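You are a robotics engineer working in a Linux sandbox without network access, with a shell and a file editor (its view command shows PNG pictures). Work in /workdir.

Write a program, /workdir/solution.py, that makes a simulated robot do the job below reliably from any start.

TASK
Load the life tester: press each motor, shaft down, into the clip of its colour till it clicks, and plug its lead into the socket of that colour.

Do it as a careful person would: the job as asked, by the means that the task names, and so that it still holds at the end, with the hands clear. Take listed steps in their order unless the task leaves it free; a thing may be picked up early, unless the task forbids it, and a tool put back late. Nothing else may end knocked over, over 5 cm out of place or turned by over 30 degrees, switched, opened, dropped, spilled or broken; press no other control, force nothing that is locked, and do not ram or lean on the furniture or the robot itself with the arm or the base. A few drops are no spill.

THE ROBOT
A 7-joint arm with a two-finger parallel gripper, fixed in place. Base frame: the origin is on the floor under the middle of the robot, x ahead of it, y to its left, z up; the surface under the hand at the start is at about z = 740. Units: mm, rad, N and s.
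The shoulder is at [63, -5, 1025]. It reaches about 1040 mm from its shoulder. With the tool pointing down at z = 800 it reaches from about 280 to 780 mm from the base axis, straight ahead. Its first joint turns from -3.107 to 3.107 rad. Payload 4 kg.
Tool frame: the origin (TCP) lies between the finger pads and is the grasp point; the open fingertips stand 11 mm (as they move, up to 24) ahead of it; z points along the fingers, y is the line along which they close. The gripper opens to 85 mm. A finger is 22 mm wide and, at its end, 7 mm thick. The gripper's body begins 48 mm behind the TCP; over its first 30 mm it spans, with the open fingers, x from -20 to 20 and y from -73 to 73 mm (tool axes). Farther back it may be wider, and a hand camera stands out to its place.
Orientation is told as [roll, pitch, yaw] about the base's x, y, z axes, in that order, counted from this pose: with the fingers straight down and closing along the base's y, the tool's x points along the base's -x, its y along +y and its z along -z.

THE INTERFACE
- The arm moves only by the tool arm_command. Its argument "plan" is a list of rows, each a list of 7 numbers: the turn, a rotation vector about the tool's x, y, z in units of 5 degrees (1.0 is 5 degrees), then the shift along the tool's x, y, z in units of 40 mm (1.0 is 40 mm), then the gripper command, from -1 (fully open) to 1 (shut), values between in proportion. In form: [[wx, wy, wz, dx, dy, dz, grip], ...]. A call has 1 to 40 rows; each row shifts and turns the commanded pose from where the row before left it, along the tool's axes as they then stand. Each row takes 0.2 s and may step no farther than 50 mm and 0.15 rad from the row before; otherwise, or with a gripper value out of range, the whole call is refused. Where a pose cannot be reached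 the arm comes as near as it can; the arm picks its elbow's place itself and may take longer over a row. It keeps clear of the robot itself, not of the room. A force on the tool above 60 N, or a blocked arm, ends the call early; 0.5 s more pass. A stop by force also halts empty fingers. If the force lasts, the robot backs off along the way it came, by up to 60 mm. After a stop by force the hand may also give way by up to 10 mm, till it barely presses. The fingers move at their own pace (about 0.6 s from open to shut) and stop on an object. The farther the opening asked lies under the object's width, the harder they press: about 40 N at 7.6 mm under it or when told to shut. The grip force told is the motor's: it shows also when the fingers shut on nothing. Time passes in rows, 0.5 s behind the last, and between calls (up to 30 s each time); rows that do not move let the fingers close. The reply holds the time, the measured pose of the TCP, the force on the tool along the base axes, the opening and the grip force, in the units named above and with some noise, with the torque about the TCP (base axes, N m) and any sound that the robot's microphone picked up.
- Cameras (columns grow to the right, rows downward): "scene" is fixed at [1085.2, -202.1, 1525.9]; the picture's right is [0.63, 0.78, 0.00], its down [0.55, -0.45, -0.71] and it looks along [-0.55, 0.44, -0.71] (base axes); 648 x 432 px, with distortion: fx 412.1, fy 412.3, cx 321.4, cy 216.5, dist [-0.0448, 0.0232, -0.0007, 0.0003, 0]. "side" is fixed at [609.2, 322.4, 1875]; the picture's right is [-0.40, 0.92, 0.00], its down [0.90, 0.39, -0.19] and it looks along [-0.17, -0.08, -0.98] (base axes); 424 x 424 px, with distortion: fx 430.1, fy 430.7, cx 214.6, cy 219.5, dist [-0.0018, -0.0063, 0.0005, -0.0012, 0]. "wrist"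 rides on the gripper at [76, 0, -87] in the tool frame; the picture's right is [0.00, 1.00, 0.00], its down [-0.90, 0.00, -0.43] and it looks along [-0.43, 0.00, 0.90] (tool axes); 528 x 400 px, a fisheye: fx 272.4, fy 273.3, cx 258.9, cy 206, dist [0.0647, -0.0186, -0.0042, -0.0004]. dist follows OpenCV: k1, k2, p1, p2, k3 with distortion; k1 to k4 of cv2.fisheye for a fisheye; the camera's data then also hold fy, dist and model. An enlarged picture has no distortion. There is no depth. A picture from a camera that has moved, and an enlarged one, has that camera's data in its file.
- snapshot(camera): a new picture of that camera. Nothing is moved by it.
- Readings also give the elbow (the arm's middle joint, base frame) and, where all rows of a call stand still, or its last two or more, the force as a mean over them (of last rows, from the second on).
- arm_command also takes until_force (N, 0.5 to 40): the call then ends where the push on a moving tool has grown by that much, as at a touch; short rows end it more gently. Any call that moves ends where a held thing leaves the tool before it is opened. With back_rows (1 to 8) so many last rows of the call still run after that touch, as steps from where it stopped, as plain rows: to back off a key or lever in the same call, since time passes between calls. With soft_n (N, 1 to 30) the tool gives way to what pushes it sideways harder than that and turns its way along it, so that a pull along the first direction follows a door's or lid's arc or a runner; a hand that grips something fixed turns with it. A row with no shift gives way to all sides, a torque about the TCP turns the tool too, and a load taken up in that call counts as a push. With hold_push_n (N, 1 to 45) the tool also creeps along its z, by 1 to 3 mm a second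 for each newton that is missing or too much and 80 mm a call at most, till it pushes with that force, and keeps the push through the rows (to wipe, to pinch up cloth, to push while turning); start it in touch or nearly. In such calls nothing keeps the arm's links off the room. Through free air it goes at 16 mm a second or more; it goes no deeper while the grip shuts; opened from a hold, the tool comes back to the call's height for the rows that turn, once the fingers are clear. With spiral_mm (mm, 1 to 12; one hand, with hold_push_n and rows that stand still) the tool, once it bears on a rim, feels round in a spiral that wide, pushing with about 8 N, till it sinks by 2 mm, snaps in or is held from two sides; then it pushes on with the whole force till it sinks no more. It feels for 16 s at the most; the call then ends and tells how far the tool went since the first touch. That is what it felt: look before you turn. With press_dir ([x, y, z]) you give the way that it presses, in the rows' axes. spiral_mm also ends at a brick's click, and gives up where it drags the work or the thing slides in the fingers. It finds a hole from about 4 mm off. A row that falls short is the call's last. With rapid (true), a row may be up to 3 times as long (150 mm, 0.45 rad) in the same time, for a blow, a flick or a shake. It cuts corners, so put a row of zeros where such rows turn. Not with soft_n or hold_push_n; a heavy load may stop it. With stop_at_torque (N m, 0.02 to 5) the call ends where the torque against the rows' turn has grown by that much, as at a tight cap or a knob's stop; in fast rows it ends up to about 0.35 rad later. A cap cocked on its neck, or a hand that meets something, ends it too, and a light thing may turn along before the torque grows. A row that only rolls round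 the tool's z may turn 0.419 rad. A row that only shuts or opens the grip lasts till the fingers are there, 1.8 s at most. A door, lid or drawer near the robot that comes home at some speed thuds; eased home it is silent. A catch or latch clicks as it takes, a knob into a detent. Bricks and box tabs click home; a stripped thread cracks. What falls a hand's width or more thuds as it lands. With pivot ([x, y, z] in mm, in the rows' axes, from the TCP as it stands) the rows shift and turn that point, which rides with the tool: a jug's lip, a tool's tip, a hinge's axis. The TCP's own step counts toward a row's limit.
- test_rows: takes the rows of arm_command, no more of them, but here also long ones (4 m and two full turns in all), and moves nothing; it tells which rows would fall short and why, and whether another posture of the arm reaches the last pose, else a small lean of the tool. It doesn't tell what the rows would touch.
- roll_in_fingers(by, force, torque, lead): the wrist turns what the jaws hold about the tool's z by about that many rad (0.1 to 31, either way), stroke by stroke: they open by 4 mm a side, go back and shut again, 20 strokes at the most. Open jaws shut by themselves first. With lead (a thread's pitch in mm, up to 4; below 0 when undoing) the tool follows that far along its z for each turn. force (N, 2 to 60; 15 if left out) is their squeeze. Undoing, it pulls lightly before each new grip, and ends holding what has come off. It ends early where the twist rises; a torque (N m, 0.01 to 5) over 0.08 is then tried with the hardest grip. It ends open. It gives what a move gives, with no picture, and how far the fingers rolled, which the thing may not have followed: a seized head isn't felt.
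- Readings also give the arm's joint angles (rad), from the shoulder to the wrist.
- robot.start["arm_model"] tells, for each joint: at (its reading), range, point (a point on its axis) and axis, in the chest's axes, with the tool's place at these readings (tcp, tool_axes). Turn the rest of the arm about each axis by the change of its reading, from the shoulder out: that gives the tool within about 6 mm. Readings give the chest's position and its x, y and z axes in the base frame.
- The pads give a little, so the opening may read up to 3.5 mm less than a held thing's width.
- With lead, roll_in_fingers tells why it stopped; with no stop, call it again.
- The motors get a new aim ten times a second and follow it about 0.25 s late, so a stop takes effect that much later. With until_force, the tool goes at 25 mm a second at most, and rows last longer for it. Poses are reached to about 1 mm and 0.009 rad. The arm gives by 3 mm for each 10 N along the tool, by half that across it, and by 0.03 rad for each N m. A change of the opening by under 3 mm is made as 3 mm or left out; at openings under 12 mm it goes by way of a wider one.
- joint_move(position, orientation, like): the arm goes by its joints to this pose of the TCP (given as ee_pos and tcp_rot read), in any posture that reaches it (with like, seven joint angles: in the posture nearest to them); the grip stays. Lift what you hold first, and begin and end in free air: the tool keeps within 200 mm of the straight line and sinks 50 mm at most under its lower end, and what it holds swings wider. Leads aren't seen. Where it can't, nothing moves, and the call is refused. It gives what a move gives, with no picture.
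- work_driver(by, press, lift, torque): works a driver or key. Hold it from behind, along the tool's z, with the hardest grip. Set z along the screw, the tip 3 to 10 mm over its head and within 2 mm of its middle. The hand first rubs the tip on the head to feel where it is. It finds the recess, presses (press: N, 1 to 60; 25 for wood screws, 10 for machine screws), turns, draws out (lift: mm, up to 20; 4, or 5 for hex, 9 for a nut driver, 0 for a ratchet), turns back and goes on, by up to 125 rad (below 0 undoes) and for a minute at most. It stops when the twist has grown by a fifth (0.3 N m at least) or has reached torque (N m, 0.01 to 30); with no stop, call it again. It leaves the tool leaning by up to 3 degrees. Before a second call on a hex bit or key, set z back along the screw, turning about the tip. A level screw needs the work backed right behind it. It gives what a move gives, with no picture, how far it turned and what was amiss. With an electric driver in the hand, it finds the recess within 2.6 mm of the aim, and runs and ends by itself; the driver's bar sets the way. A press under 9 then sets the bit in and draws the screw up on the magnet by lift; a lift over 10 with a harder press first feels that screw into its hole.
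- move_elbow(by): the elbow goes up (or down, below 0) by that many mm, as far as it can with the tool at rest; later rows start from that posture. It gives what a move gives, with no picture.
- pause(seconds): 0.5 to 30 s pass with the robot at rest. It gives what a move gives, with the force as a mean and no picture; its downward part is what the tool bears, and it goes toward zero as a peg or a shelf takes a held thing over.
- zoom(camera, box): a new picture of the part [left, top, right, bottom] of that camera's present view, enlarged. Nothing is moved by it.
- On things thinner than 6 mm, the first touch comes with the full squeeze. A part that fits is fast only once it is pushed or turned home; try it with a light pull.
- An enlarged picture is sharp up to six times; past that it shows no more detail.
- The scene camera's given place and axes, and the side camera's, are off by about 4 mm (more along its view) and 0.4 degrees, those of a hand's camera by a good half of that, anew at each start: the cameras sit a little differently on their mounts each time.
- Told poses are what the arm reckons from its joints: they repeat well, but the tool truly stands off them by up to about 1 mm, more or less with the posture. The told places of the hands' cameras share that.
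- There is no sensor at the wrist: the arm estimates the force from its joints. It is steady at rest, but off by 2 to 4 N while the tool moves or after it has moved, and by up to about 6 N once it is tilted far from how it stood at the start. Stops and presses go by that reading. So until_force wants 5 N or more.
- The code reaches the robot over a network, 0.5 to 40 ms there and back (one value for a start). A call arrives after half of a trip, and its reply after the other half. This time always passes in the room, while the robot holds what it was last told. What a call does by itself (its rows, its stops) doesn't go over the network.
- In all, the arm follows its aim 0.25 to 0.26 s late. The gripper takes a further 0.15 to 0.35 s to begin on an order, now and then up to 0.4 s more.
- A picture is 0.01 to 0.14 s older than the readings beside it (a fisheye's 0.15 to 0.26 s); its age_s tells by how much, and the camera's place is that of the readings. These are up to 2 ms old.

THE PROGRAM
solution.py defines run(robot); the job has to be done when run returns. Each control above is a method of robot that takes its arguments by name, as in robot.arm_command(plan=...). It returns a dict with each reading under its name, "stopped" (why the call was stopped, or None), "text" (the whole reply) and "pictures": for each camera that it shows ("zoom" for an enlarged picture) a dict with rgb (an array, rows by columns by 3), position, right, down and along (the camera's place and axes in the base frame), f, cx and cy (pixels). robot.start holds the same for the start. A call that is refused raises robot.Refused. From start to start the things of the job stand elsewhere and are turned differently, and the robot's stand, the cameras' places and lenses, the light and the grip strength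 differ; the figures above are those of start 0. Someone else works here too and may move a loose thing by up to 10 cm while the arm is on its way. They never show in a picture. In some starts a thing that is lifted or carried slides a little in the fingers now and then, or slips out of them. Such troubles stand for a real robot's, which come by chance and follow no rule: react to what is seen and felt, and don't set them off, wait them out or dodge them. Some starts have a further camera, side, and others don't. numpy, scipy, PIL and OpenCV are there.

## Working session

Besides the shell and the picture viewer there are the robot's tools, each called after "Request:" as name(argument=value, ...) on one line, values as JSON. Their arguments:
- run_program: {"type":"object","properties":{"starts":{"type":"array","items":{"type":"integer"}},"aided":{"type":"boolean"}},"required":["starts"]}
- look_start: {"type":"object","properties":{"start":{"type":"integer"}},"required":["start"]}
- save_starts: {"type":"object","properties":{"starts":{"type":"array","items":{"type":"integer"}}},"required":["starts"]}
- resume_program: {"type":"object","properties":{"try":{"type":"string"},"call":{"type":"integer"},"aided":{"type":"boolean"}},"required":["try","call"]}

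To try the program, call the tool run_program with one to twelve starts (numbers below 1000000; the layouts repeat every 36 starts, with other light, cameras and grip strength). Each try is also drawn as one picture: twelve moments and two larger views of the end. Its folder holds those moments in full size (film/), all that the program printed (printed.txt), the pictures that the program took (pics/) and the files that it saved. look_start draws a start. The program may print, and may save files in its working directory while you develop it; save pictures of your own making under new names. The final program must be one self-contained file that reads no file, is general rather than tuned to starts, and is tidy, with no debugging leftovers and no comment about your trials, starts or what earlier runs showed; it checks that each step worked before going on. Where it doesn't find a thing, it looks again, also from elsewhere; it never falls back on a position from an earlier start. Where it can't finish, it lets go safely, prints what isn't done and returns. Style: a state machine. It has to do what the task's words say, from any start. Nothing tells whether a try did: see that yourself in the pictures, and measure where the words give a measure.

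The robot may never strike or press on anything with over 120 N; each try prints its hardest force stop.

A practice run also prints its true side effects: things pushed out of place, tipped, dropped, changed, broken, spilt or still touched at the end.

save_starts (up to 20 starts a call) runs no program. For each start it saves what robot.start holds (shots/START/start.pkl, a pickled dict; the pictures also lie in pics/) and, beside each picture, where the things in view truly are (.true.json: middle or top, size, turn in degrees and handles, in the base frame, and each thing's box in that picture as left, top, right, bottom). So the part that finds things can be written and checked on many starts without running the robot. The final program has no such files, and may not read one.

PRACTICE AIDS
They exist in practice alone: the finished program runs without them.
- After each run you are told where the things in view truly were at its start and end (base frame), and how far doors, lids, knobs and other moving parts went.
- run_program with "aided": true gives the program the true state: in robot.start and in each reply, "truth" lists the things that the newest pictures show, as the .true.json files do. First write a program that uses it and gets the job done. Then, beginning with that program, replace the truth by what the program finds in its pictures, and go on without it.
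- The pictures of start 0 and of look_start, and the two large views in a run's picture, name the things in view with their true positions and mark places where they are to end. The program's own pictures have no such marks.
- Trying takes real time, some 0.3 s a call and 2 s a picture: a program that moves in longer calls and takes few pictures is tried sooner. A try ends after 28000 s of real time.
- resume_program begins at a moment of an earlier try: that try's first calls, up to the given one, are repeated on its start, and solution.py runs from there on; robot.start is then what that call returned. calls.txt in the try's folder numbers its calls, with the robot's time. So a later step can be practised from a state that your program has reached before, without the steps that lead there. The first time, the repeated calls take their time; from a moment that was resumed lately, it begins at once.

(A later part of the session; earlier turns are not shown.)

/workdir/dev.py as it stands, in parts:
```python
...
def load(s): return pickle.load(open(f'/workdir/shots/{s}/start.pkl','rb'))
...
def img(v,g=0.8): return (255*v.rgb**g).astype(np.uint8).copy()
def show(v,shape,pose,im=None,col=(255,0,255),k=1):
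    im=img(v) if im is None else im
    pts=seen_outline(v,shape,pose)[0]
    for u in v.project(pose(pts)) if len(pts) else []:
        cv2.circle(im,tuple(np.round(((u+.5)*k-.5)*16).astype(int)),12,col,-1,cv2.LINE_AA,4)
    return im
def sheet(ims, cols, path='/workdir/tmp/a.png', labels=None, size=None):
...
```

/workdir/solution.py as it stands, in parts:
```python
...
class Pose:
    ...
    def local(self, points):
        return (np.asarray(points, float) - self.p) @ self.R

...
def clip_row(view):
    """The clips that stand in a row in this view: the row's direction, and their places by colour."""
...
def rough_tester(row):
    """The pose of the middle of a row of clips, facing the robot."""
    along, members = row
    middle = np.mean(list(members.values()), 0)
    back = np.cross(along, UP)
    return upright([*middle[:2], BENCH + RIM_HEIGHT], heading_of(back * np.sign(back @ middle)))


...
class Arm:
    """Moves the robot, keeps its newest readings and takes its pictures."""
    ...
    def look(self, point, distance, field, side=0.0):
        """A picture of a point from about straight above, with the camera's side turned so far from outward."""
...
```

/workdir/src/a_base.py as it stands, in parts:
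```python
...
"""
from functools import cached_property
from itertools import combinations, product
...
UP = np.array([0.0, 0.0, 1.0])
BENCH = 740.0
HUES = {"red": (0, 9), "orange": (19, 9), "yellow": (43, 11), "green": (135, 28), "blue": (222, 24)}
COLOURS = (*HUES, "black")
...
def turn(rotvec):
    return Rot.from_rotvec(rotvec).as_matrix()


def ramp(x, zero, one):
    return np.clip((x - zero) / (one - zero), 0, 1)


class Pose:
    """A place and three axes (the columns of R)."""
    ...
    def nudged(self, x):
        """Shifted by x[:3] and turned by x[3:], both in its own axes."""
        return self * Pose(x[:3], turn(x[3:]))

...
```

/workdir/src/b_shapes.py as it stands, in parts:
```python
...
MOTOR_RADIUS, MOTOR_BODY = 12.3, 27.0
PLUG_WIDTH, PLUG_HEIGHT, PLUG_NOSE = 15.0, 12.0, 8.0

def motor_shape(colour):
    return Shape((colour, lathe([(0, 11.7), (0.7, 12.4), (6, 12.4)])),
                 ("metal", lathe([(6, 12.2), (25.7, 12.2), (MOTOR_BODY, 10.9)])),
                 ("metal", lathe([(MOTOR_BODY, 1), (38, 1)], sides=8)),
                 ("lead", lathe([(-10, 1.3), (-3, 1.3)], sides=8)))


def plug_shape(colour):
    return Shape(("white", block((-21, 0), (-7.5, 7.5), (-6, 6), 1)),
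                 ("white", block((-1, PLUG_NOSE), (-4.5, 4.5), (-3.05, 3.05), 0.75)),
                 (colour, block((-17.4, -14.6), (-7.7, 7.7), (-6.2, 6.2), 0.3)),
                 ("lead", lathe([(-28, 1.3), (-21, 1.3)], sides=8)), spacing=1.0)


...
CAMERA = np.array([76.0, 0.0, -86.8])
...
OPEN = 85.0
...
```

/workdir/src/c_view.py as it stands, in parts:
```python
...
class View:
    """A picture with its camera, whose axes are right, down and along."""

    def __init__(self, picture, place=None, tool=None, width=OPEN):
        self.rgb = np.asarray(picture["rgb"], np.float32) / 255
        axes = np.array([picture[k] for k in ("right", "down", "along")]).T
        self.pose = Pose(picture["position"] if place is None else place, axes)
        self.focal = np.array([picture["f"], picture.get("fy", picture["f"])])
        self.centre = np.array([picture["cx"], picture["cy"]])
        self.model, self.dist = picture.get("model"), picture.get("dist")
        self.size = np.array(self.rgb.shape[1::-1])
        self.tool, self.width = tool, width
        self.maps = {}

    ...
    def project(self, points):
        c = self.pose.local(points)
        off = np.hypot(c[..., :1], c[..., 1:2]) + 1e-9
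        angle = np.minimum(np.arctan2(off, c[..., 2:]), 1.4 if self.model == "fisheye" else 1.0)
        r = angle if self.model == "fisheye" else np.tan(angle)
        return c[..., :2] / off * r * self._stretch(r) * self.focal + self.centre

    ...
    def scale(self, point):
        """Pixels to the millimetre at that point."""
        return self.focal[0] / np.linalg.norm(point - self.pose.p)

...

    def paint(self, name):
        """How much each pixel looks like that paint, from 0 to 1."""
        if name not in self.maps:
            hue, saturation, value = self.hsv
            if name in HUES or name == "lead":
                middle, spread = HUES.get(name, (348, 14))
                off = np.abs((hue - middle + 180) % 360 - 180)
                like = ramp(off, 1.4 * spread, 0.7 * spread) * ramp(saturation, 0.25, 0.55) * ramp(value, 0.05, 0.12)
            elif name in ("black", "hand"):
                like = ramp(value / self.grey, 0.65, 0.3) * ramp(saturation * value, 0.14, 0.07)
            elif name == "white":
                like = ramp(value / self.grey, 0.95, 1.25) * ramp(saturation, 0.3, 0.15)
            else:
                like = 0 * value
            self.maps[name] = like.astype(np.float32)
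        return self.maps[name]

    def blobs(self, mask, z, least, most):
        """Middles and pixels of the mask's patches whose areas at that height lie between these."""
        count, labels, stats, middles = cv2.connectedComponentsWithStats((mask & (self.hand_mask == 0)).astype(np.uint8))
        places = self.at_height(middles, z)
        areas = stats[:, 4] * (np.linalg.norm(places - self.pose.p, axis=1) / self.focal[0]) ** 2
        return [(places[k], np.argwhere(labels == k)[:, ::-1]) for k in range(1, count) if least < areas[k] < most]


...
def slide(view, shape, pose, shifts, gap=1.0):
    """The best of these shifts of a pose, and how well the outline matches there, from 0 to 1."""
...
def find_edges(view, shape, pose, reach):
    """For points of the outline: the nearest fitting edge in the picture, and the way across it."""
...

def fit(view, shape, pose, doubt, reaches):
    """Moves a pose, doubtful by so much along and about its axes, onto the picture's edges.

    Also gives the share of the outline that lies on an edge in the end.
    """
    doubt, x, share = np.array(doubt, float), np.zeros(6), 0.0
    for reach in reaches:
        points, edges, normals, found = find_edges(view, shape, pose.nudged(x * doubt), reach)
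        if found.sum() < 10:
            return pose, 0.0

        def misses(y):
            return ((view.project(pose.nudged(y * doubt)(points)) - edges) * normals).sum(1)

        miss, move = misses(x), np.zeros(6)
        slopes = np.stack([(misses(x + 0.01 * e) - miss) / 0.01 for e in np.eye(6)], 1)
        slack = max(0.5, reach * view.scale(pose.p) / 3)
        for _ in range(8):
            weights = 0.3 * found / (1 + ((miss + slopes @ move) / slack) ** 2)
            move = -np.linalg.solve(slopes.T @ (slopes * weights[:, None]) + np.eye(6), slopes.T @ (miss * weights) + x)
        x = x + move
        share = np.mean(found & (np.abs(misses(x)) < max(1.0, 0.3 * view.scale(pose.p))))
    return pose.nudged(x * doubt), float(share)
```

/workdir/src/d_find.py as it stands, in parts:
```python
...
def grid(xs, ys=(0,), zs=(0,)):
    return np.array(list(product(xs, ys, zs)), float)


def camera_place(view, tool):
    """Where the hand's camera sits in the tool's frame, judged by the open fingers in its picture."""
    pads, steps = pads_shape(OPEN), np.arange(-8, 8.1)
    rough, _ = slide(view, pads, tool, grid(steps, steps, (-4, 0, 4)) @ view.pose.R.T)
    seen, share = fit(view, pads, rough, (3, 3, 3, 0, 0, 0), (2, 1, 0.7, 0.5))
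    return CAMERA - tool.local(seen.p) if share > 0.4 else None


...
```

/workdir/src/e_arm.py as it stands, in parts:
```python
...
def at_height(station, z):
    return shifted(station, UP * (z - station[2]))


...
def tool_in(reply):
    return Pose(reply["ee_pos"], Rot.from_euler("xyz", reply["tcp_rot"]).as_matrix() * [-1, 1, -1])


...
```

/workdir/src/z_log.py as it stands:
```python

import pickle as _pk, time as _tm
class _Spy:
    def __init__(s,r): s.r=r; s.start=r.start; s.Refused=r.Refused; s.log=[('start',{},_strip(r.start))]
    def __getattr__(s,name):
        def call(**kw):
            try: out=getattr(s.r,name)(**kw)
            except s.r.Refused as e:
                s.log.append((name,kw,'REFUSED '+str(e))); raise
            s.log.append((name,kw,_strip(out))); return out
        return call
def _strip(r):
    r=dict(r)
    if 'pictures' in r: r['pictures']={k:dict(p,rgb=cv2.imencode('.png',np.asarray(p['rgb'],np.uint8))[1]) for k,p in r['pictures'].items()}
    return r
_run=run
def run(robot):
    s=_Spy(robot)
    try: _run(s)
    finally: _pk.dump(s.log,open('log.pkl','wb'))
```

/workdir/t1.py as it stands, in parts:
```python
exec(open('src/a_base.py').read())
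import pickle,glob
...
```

Request:
run_program(starts=[2,15], aided=true)

```text
start 2: the program ran to its end; ended at 39 s after 33 calls; force stops 0; side effects: none; picture: runs/014_start2/film.png
truly, at the start (base frame, mm): motor lead middle [198.0, 672.0, 744.0]; red test motor middle [164.0, 623.0, 752.0], turned -27.0 degrees; red-banded plug middle [287.0, 755.0, 746.0], turned -65.0 degrees; motor lead middle [567.0, 323.0, 752.0]; yellow test motor middle [504.0, 390.0, 752.0], turned -162.0 degrees; yellow-banded plug middle [678.0, 299.0, 746.0], turned -76.0 degrees; motor lead middle [362.0, 412.0, 745.0]; green test motor middle [392.0, 290.0, 752.0], turned -11.0 degrees; green-banded plug middle [341.0, 516.0, 746.0], turned -51.0 degrees; motor lead middle [569.0, 233.0, 748.0]; blue test motor middle [488.0, 248.0, 752.0], turned -176.0 degrees; blue-banded plug middle [673.0, 199.0, 746.0], turned -49.0 degrees; motor lead middle [223.0, 791.0, 745.0]; orange test motor middle [212.0, 752.0, 752.0], turned -119.0 degrees; orange-banded plug middle [228.0, 871.0, 746.0], turned -21.0 degrees; motor lead middle [601.0, 263.0, 745.0]
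truly, at the end (base frame, mm): motor lead middle [198.0, 672.0, 744.0]; red test motor middle [164.0, 623.0, 752.0], turned -27.0 degrees; red-banded plug middle [287.0, 755.0, 746.0], turned -65.0 degrees; motor lead middle [567.0, 323.0, 752.0]; yellow test motor middle [504.0, 390.0, 752.0], turned -162.0 degrees; yellow-banded plug middle [678.0, 299.0, 746.0], turned -76.0 degrees; motor lead middle [362.0, 412.0, 745.0]; green test motor middle [392.0, 290.0, 752.0], turned -11.0 degrees; green-banded plug middle [341.0, 516.0, 746.0], turned -51.0 degrees; motor lead middle [569.0, 233.0, 748.0]; blue test motor middle [488.0, 248.0, 752.0], turned -176.0 degrees; blue-banded plug middle [673.0, 199.0, 746.0], turned -49.0 degrees; motor lead middle [223.0, 791.0, 745.0]; orange test motor middle [212.0, 752.0, 752.0], turned -119.0 degrees; orange-banded plug middle [228.0, 871.0, 746.0], turned -21.0 degrees; motor lead middle [601.0, 263.0, 745.0]

start 15: the program ran to its end; ended at 47 s after 33 calls; force stops 0; side effects: none; picture: runs/014_start15/film.png
truly, at the start (base frame, mm): motor lead middle [829.0, -220.0, 752.0]; red test motor middle [851.0, -260.0, 752.0], turned -21.0 degrees; red-banded plug middle [832.0, -186.0, 746.0], turned -130.0 degrees; motor lead middle [483.0, -551.0, 745.0]; yellow test motor middle [396.0, -587.0, 752.0], turned -150.0 degrees; yellow-banded plug middle [567.0, -510.0, 746.0], turned -163.0 degrees; motor lead middle [738.0, -82.0, 746.0]; green test motor middle [845.0, -89.0, 752.0], turned 149.0 degrees; green-banded plug middle [651.0, -79.0, 746.0], turned -169.0 degrees; motor lead middle [269.0, -525.0, 744.0]; blue test motor middle [219.0, -448.0, 752.0], turned -126.0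 degrees; blue-banded plug middle [339.0, -563.0, 746.0], turned -165.0 degrees; motor lead middle [777.0, 43.0, 744.0]; orange test motor middle [739.0, 83.0, 752.0], turned -57.0 degrees; orange-banded plug middle [865.0, -35.0, 746.0], turned -115.0 degrees; motor lead middle [270.0, -524.0, 751.0]
truly, at the end (base frame, mm): motor lead middle [829.0, -220.0, 752.0]; red test motor middle [851.0, -260.0, 752.0], turned -21.0 degrees; red-banded plug middle [832.0, -186.0, 746.0], turned -130.0 degrees; motor lead middle [483.0, -551.0, 745.0]; yellow test motor middle [396.0, -587.0, 752.0], turned -150.0 degrees; yellow-banded plug middle [567.0, -510.0, 746.0], turned -163.0 degrees; motor lead middle [738.0, -82.0, 746.0]; green test motor middle [845.0, -89.0, 752.0], turned 149.0 degrees; green-banded plug middle [651.0, -79.0, 746.0], turned -169.0 degrees; motor lead middle [269.0, -525.0, 744.0]; blue test motor middle [219.0, -448.0, 752.0], turned -126.0 degrees; blue-banded plug middle [339.0, -563.0, 746.0], turned -165.0 degrees; motor lead middle [777.0, 43.0, 744.0]; orange test motor middle [739.0, 83.0, 752.0], turned -57.0 degrees; orange-banded plug middle [865.0, -35.0, 746.0], turned -115.0 degrees; motor lead middle [270.0, -524.0, 751.0]
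```

```bash
cd /workdir && cat >> dev.py <<'E'
def readlog(run):
    L=pickle.load(open(glob.glob(f'/workdir/runs/{run}*/log.pkl')[0] if not os.path.isdir(f'/workdir/runs/{run}') else f'/workdir/runs/{run}/log.pkl','rb'))
    for n,kw,r in L:
        if isinstance(r,dict):
            for p in r.get('pictures',{}).values(): p['rgb']=cv2.imdecode(p['rgb'],1)
    return L
def views(L):
    st=L[0][2]; T=tool_in(st); cam=camera_place(View(st['pictures']['wrist'],T(CAMERA)),T); out=[]
    for k,(n,kw,r) in enumerate(L):
        if not isinstance(r,dict): continue
        if 'ee_pos' in r: last=r
        if n=='zoom' and kw['camera']=='wrist':
            T=tool_in(last); v=View(r['pictures']['zoom'],T(cam),T,last['width']); v.k=k; v.truth=r.get('truth'); out.append(v)
    return out
E
python - <<'E'
exec(open('dev.py').read())
V=views(readlog('014_start2'))+views(readlog('014_start15'))
sheet([img(v,1) for v in V[:11]+V[11:20]],5,size=380,labels=range(20))
E
```

```text
(no output)
```

View /workdir/tmp/a.png

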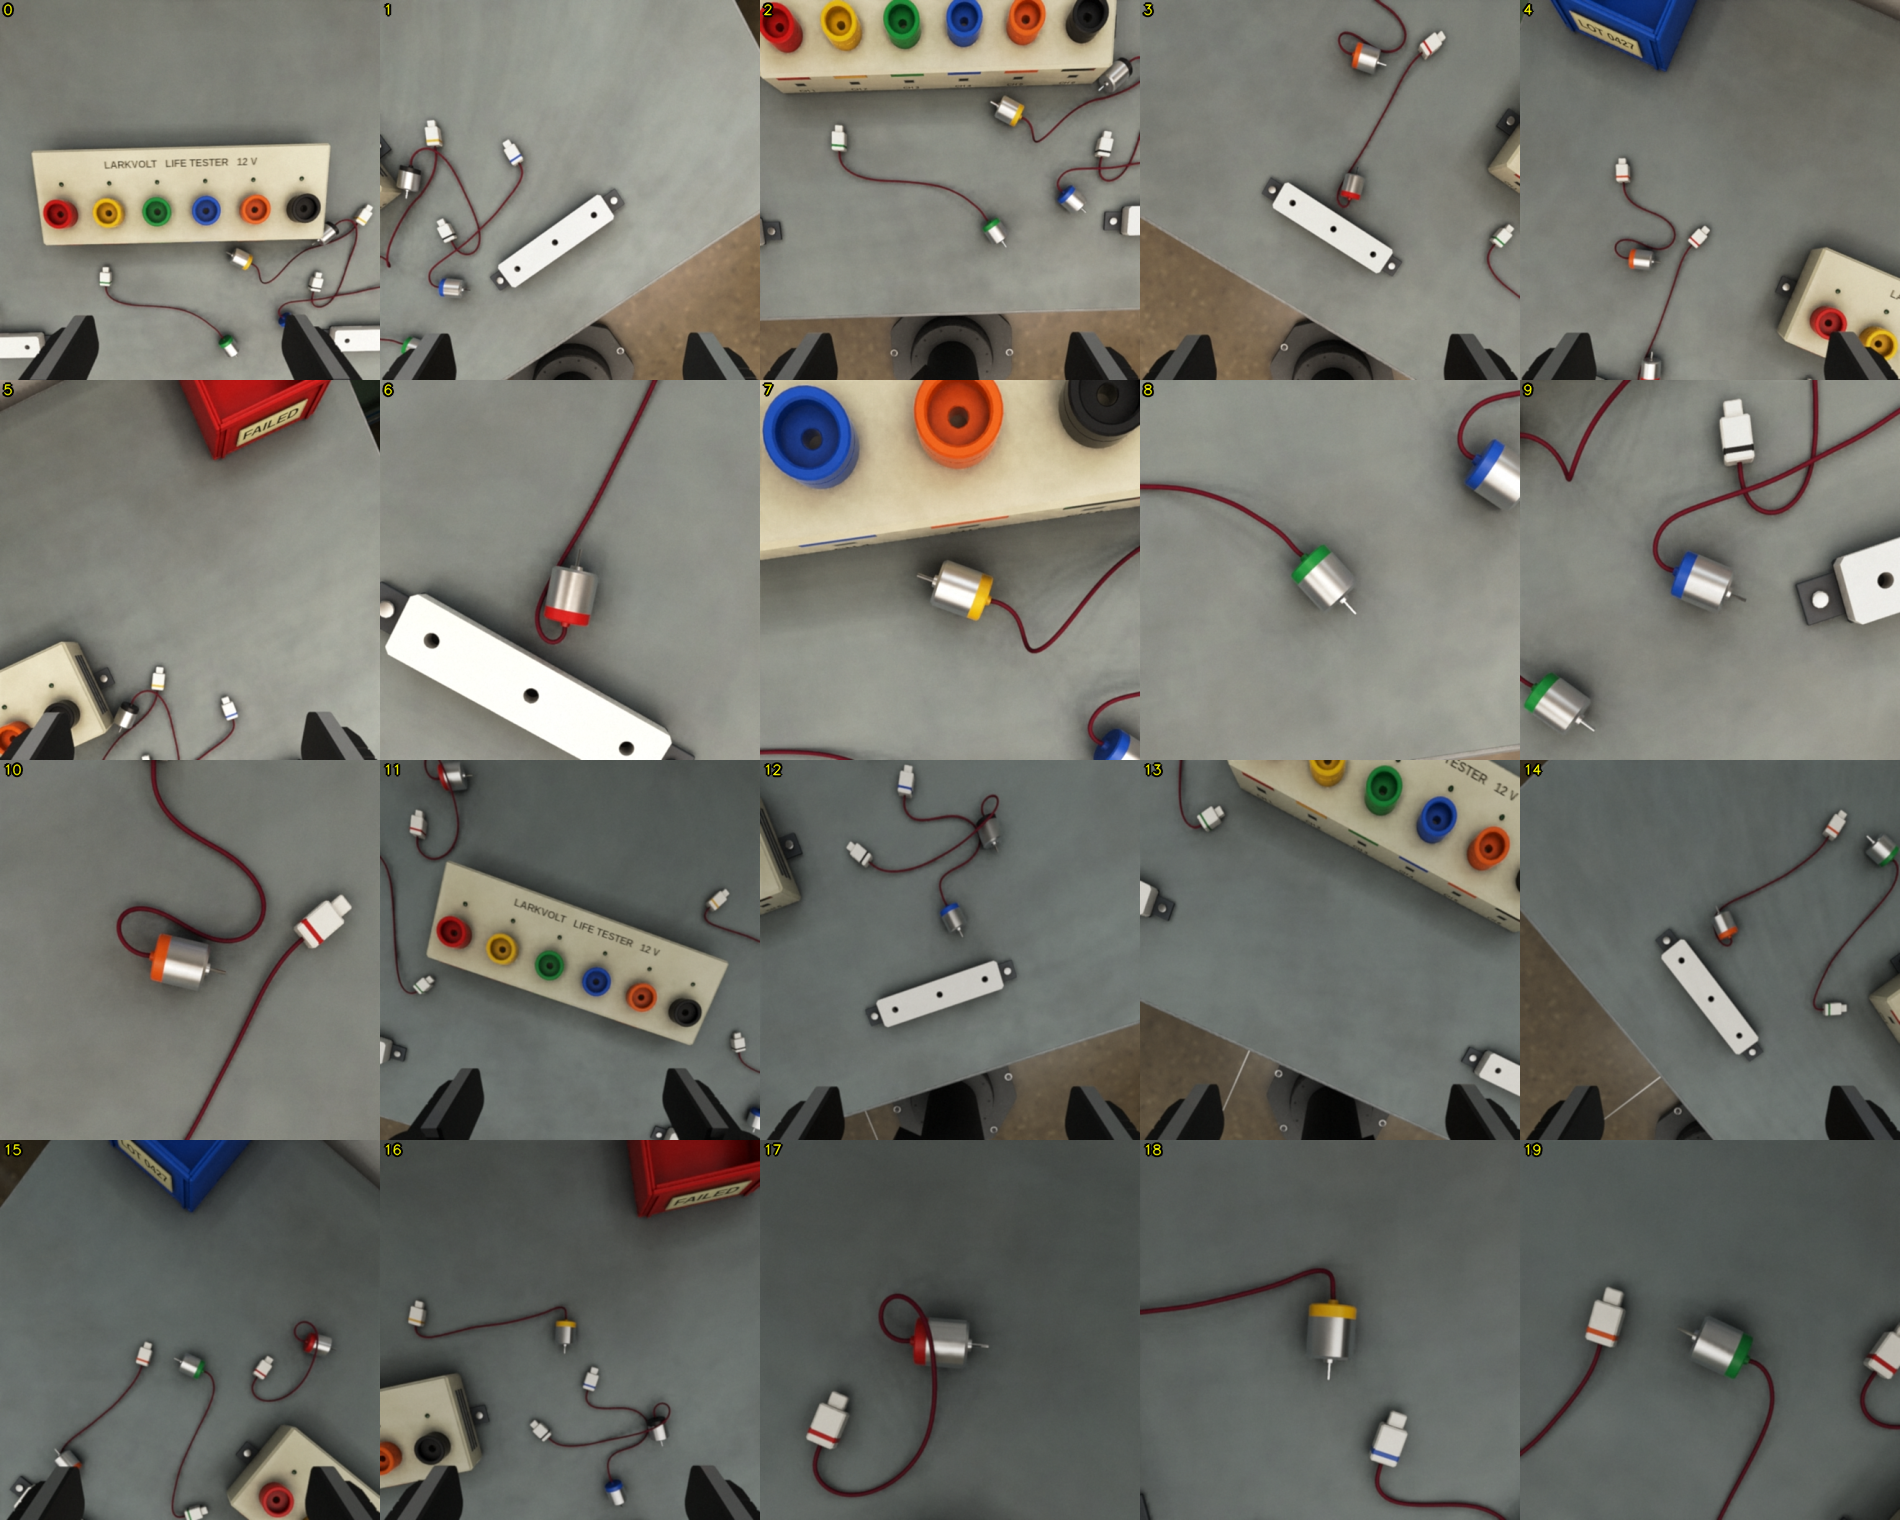

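```bash
cd /workdir && python - <<'E'
exec(open('dev.py').read())
V=views(readlog('014_start2'))+views(readlog('014_start15'))
ims=[]
for k,box in ((1,(0,140,260,400)),(12,(130,0,390,260)),(17,(130,180,390,440)),(6,(130,180,390,440))):
    v=V[k]; cr=lambda a:cv2.resize(a[box[1]:box[3],box[0]:box[2]],None,fx=1.5,fy=1.5)
    ims.append(cr(img(v,.7)))
    ims.append(cr((255*np.dstack([v.paint('red'),v.paint('lead'),v.paint('blue')])).astype(np.uint8)))
    ims.append(cr((255*np.dstack([v.paint('black'),v.paint('white'),v.paint('yellow')])).astype(np.uint8)))
    h,s,val=v.hsv; m=(s>.5)&((h>330)|(h<8)); mm=cv2.morphologyEx(m.astype(np.uint8),cv2.MORPH_OPEN,np.ones((int(4.5*v.scale(v.at_height(v.centre,750))),)*2))>0
    for name,q in (('thin',m&~mm),('thick',mm)):
        if q.any(): print(k,name,np.percentile((h[q]+180)%360-180,[10,50,90]),np.percentile(s[q],[10,50,90]),np.percentile(val[q]/v.grey,[10,50,90]),round(v.grey,2))
sheet([ims[i] for i in (0,3,6,9,1,4,7,10,2,5,8,11)],4)
E
```

```text
1 thin [-5.79 -3.78 -1.79] [0.51 0.54 0.62] [0.48 0.58 0.64] 0.6
1 thick [-6.75 -4.19  0.33] [0.38 0.56 0.68] [0.51 0.59 0.64] 0.6
12 thin [-8.7  -6.47 -4.98] [0.5  0.53 0.64] [0.41 0.59 0.63] 0.42
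12 thick [-9.71 -8.17 -1.26] [0.28 0.66 0.72] [0.4  0.57 0.64] 0.42
17 thin [-10.13  -8.77  -5.55] [0.57 0.71 0.76] [0.61 0.74 0.86] 0.31
17 thick [-8.1   1.07  2.02] [0.67 0.82 0.88] [0.78 1.29 1.79] 0.31
6 thin [-9.01 -7.76 -5.11] [0.56 0.72 0.76] [0.45 0.64 0.74] 0.55
6 thick [0.78 1.32 2.88] [0.67 0.83 0.89] [1.04 1.44 1.57] 0.55
```

View /workdir/tmp/a.png

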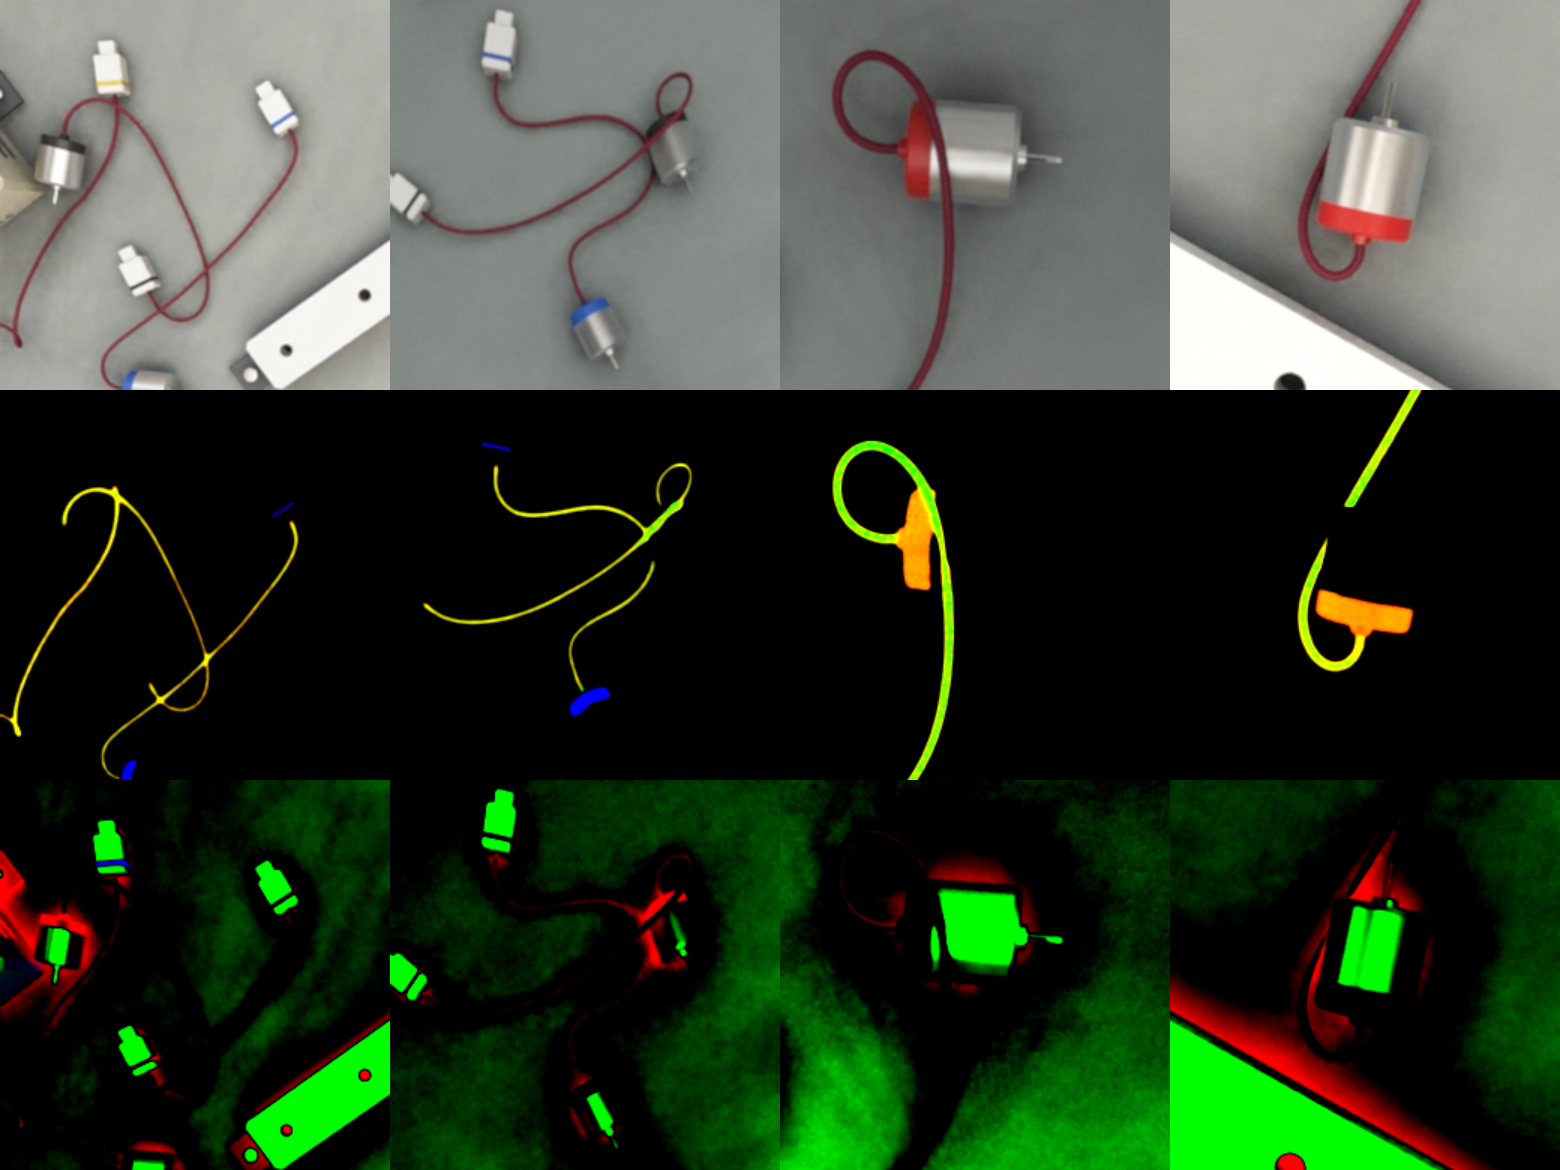

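```bash
cd /workdir && python - <<'E'
s=open('src/c_view.py').read()
a=s.index('    def paint(self'); b=s.index('    def blobs(')
s=s[:a]+'''    def paint(self, name):
        """How much each pixel looks like that paint, from 0 to 1."""
        if name not in self.maps:
            hue, saturation, value = self.hsv
            if name in HUES or name == "lead":
                middle, below, above = HUES.get(name, LEAD_HUE)
                off = (hue - middle - self.hue_shift + 180) % 360 - 180
                like = ramp(off / np.where(off < 0, -below, above), 1.4, 0.6)
                like *= ramp(saturation, 0.22, 0.5) * ramp(value, 0.05, 0.12)
            elif name in ("black", "hand"):
                like = ramp(value / self.grey, 0.75, 0.25) * ramp(saturation * value, 0.13, 0.06)
            else:
                like = ramp(value - self.grey, 0.08, 0.22) * ramp(saturation, 0.3, 0.15)
            self.maps[name] = like.astype(np.float32)
        return self.maps[name]

    def disc(self, size, z=BENCH):
        """A round brush of that many mm."""
        pixels = 2 * int(size * self.scale(self.at_height(self.size / 2, z)) / 2) + 1
        return cv2.getStructuringElement(cv2.MORPH_ELLIPSE, (pixels, pixels))

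'''+s[b:]
s=s.replace('tool=None, width=OPEN):','tool=None, width=OPEN, hue_shift=0.0):').replace('self.tool, self.width = tool, width','self.tool, self.width, self.hue_shift = tool, width, hue_shift')
s=s.replace("cv2.connectedComponentsWithStats((mask & (self.hand_mask == 0)).astype(np.uint8))","cv2.connectedComponentsWithStats(np.uint8((mask > 0) & (self.hand_mask == 0)))")
a=s.index('def fit(')
s=s[:a]+'''def fit(views, shape, pose, doubt, reaches):
    """Moves a pose, doubtful by so much along and about its axes, onto the pictures' edges.

    Also gives the share of the outline that lies on an edge in the end.
    """
    doubt, x, share = np.array(doubt, float), np.zeros(6), 0.0
    for reach in reaches:
        seen = [(view, *find_edges(view, shape, pose.nudged(x * doubt), reach)) for view in views]
        found = np.concatenate([part[-1] for part in seen])
        if found.sum() < 10:
            return pose, 0.0
        scale = np.concatenate([np.full(len(points), view.scale(pose.p)) for view, points, *_ in seen])

        def misses(y):
            at = pose.nudged(y * doubt)
            return np.concatenate([((view.project(at(points)) - edges) * normals).sum(1)
                                   for view, points, edges, normals, _ in seen])

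        miss, move = misses(x), np.zeros(6)
        slopes = np.stack([(misses(x + 0.01 * e) - miss) / 0.01 for e in np.eye(6)], 1)
        for _ in range(8):
            weights = 0.3 * found / (1 + ((miss + slopes @ move) / np.maximum(0.5, reach * scale / 3)) ** 2)
            move = -np.linalg.solve(slopes.T @ (slopes * weights[:, None]) + np.eye(6), slopes.T @ (miss * weights) + x)
        x = x + move
        share = np.mean(found & (np.abs(misses(x)) < np.maximum(1.0, 0.3 * scale)))
    return pose.nudged(x * doubt), float(share)

'''
open('src/c_view.py','w').write(s)
s=open('src/a_base.py').read()
s=s.replace('HUES = {"red": (0, 9), "orange": (19, 9), "yellow": (43, 11), "green": (135, 28), "blue": (222, 24)}','''# Each hue with how far below and above it a paint may still lie.
HUES = {"red": (1, 5, 9), "orange": (18, 8, 11), "yellow": (42, 11, 14), "green": (135, 30, 30), "blue": (222, 22, 24)}
LEAD_HUE = (352, 14, 7)''').replace("import cached_property","import cache, cached_property")
open('src/a_base.py','w').write(s)
s=open('src/b_shapes.py').read()
s=s.replace("def motor_shape","@cache\ndef motor_shape").replace("def plug_shape","@cache\ndef plug_shape")
open('src/b_shapes.py','w').write(s)
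s=open('src/d_find.py').read()
s=s.replace("fit(view, pads","fit([view], pads")
s+='''
def best_match(view, shape, anchor, places, roll=0.0):
    """The best level pose of a shape with its anchor point at one of these places, and its match."""
    best, middle = (None, 0.0), places.mean(0)
    for heading in np.arange(24) * np.pi / 12:
        R = turn(UP * heading) @ turn([roll, 0, 0])
        match = slide(view, shape, Pose(middle - R @ anchor, R), places - middle, gap=1.4)
        best = max(best, match, key=lambda m: m[1])
    return best


def settle(views, shape, pose):
    """Fits a thing that lies about level on the bench, and gives its match in the last view."""
    pose, _ = fit(views, shape, pose, (3, 3, 0.3, 0, 0.01, 0.15), (3, 2, 1.2))
    pose, _ = fit(views, shape, pose, (2, 2, 1.5, 0, 0.04, 0.05), (1.2, 0.8))
    return pose, slide(views[-1], shape, pose, np.zeros((1, 3)), gap=0.9)[1]


def spots(view, pixels, z, spacing=1.5):
    """The places of these pixels at that height, thinned out."""
    return np.unique((view.at_height(pixels, z)[:, :2] / spacing).round(), axis=0) @ np.eye(2, 3) * spacing + UP * z


def find_motors(view, colour):
    """Motors of that colour that may lie in this view, as (pose, match), the likeliest first."""
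    mask = np.uint8(view.paint(colour) > 0.55)
    if colour == "black":
        mask &= cv2.dilate(np.uint8(view.paint("lead") > 0.5), view.disc(26))
    found = []
    for _, pixels in view.blobs(cv2.erode(mask, view.disc(3)), BENCH + MOTOR_RADIUS, 6, 900):
        places = spots(view, pixels, BENCH + MOTOR_RADIUS)
        near = (places[:, None] + grid((-1.5, 0, 1.5), (-1.5, 0, 1.5))).reshape(-1, 3)
        pose, match = best_match(view, motor_shape(colour), [3, 0, 0], np.unique(near, axis=0))
        if match > 0.2:
            found.append(settle([view], motor_shape(colour), pose))
    return sorted(found, key=lambda m: -m[1])


def find_plugs(view, colour):
    """Plugs of that colour that may lie in this view, as (pose, match), the likeliest first."""
    white = cv2.morphologyEx(np.uint8(view.paint("white") > 0.5), cv2.MORPH_CLOSE, view.disc(5))
    band = np.uint8(view.paint(colour) > 0.3) & white
    found = []
    for place, _ in view.blobs(cv2.morphologyEx(band, cv2.MORPH_OPEN, view.disc(1.2)), BENCH + PLUG_HEIGHT, 8, 120):
        for roll, half in ((0, PLUG_HEIGHT / 2), (np.pi / 2, PLUG_WIDTH / 2)):
            places = place + grid(np.arange(-6, 6.1, 1.5), np.arange(-6, 6.1, 1.5), [BENCH + half - place[2]])
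            pose, match = best_match(view, plug_shape(colour), [-16, 0, 0], places, roll)
            if match > 0.25:
                found.append(settle([view], plug_shape(colour), pose))
    return sorted(found, key=lambda m: -m[1])

'''
open('src/d_find.py','w').write(s)
E
cat > t6.py <<'E'
exec(open('dev.py').read())
for run in sys.argv[1:]:
    V=views(readlog(run)); ims=[]
    for i,v in enumerate(V):
        t0=time.time(); im=img(v,.8); out=[]
        for c in COLOURS:
            for kind,f,sh in (('m',find_motors,motor_shape),('p',find_plugs,plug_shape)):
                R=f(v,c)
                if R: out.append(f"{kind}{c[:3]}:"+'/'.join(f'{m:.2f}' for p,m in R[:3]))
                for p,m in R[:1]:
                    if m>.3: show(v,sh(c),p,im)
        print(i,round(time.time()-t0,1),' '.join(out)); ims.append(im)
sheet(ims[1:9],4,size=480)
E
python t6.py 014_start2 014_start15
```

```text
0 1.0 mred:0.23 mora:0.15 myel:0.35/0.17 pyel:0.47/0.43 mgre:0.44 mblu:0.66 mbla:0.16/0.16
1 1.9 mred:0.22/0.20/0.18 myel:0.19/0.19 pyel:0.49/0.46 mgre:0.52 mblu:0.47 pblu:0.64/0.42 mbla:0.50/0.31/0.29
2 2.5 mred:0.35/0.25/0.24 mora:0.31/0.26/0.23 myel:0.49/0.13 mgre:0.52 pgre:0.54/0.50 mblu:0.60 mbla:0.25/0.24/0.21
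3 1.7 mred:0.47/0.34/0.29 pred:0.56/0.34 mora:0.54 pgre:0.50/0.28 mbla:0.31/0.27/0.20
4 1.8 mred:0.40/0.28/0.22 pred:0.78/0.48 mora:0.35/0.16 myel:0.20/0.19/0.19 mbla:0.30/0.18/0.17
5 1.1 mred:0.19/0.16 mora:0.17 myel:0.22/0.20/0.19 pyel:0.77/0.60 mbla:0.47
6 0.4 mred:0.71 mbla:0.28/0.22
7 0.4 myel:0.68 mblu:0.92 mbla:0.14
8 0.4 mgre:0.67 mblu:0.80 mbla:0.20
9 0.5 mgre:0.39 mblu:0.69 pbla:0.74/0.52
10 0.6 mred:0.24 pred:0.84/0.62 mora:0.68 mbla:0.32
0 0.9 mred:0.45 pred:0.47/0.40 mora:0.21/0.15 pyel:0.47/0.34 mbla:0.24
1 0.7 mblu:0.44 pblu:0.51/0.45 mbla:0.25/0.25/0.18
2 0.4 mora:0.18 myel:0.18
3 0.7 mred:0.17 mora:0.46/0.27 myel:0.11 mgre:0.48 mbla:0.22
4 0.9 mred:0.55 pred:0.67/0.59 mora:0.16 myel:0.33 mgre:0.50 mbla:0.18/0.15
5 0.7 mora:0.31/0.25 myel:0.37/0.20 mblu:0.53 mbla:0.37
6 0.4 mred:0.62/0.21 pred:0.79/0.78
7 0.3 myel:0.62 pblu:0.82/0.80
8 0.6 mred:0.22 pred:0.83/0.70 mora:0.25 pora:0.79/0.74 mgre:0.66
9 0.3 mblu:0.67 mbla:0.32/0.24
10 0.3 mora:0.67 mbla:0.27
```

View /workdir/tmp/a.png

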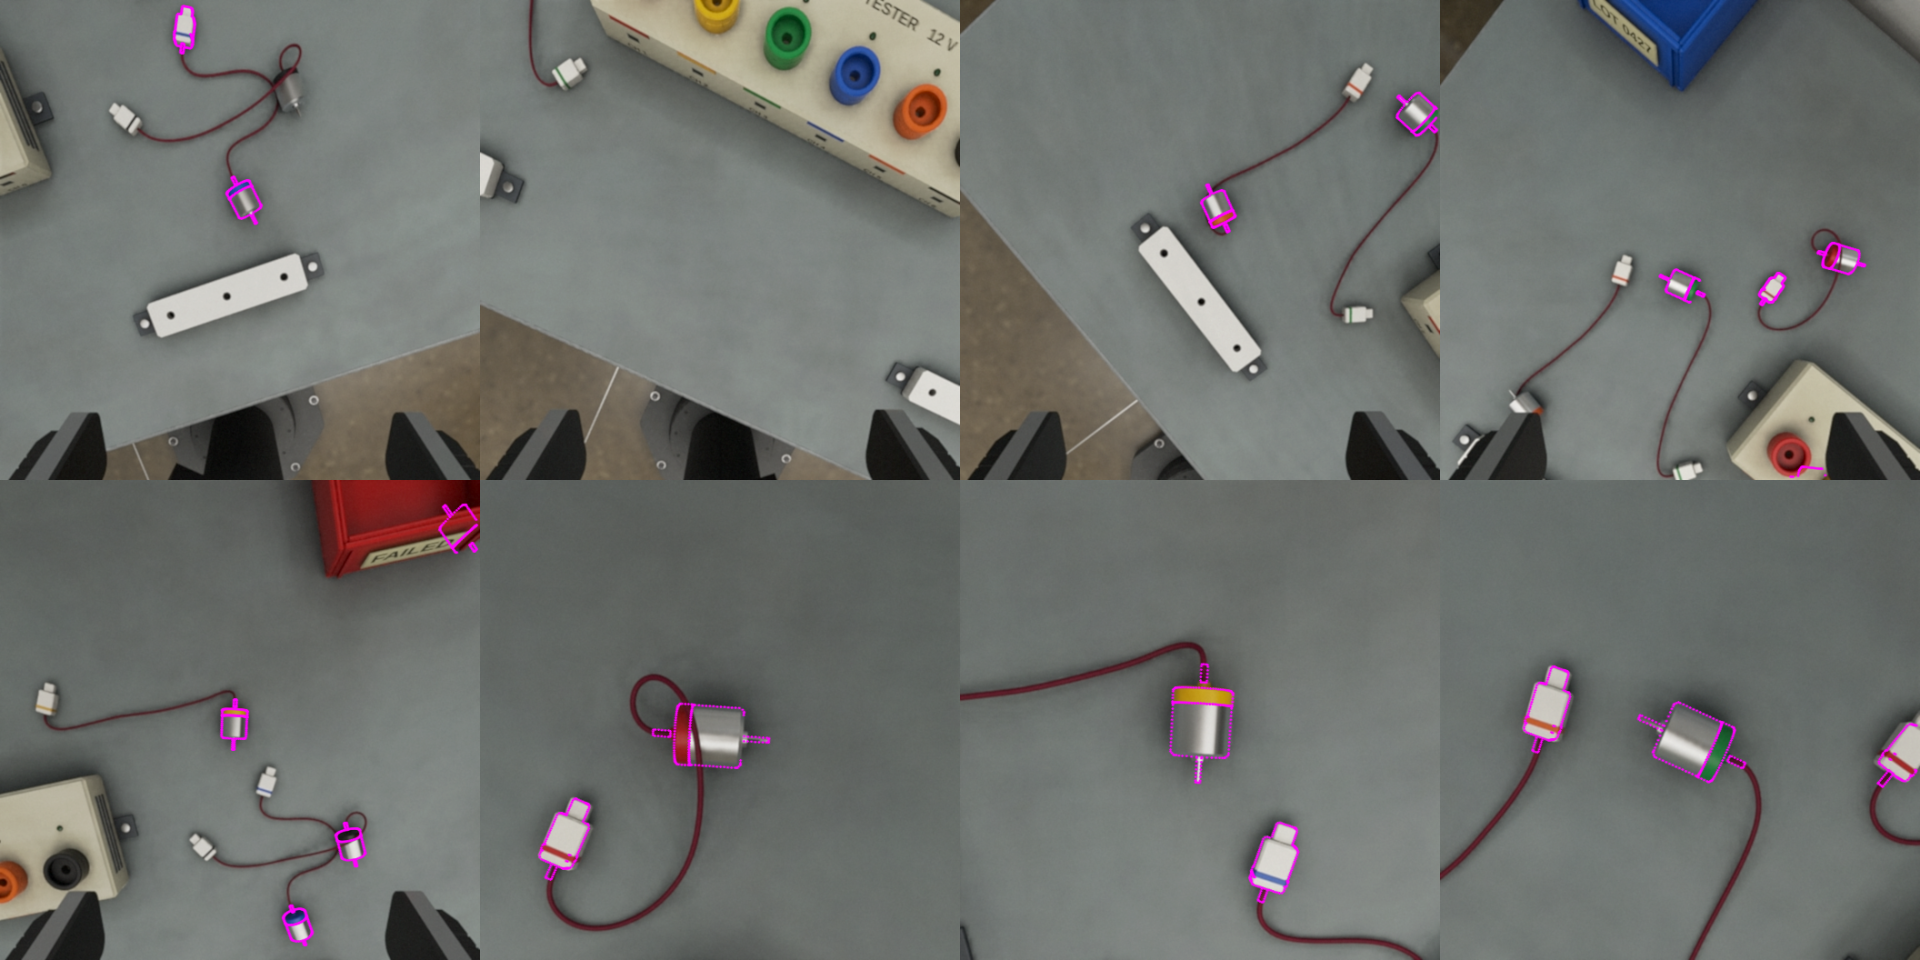

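```bash
cd /workdir && sed -i 's/block((-17.4, -14.6), (-7.7, 7.7), (-6.2, 6.2), 0.3)/block((-17.4, -14.6), (-7.55, 7.55), (-6.05, 6.05))/' src/b_shapes.py && cat > ex6.py <<'E'
def run(robot):
    A=Arm(robot); st=robot.start
    A.camera=camera_place(View(st['pictures']['wrist'],A.tool(CAMERA)),A.tool)
    T=rough_tester(clip_row(View(st['pictures']['scene'])))
    V=[A.look(T.p,380,460)]
    for x,y in ((-170,-340),(-170,0),(-170,340),(70,340),(70,-340)):
        V.append(A.look(T([x,y,-60]),420,450))
    for c in COLOURS:
        C=sorted([m for v in V[:6] for m in find_motors(v,c)],key=lambda m:-m[1]); tried=[]
        for p,m in C:
            l=T.local(p.p)
            if (abs(l[0])<45 and abs(l[1])<180) or any(np.linalg.norm(p.p-q)<50 for q in tried): continue
            tried.append(p.p); v=A.look(p([10,0,0]),290,190); R=find_motors(v,c)
            if (R and R[0][1]>.45) or len(tried)>2: break
E
cat src/[a-e]_*.py ex6.py src/z_log.py > solution.py
```

```text
(no output)
```

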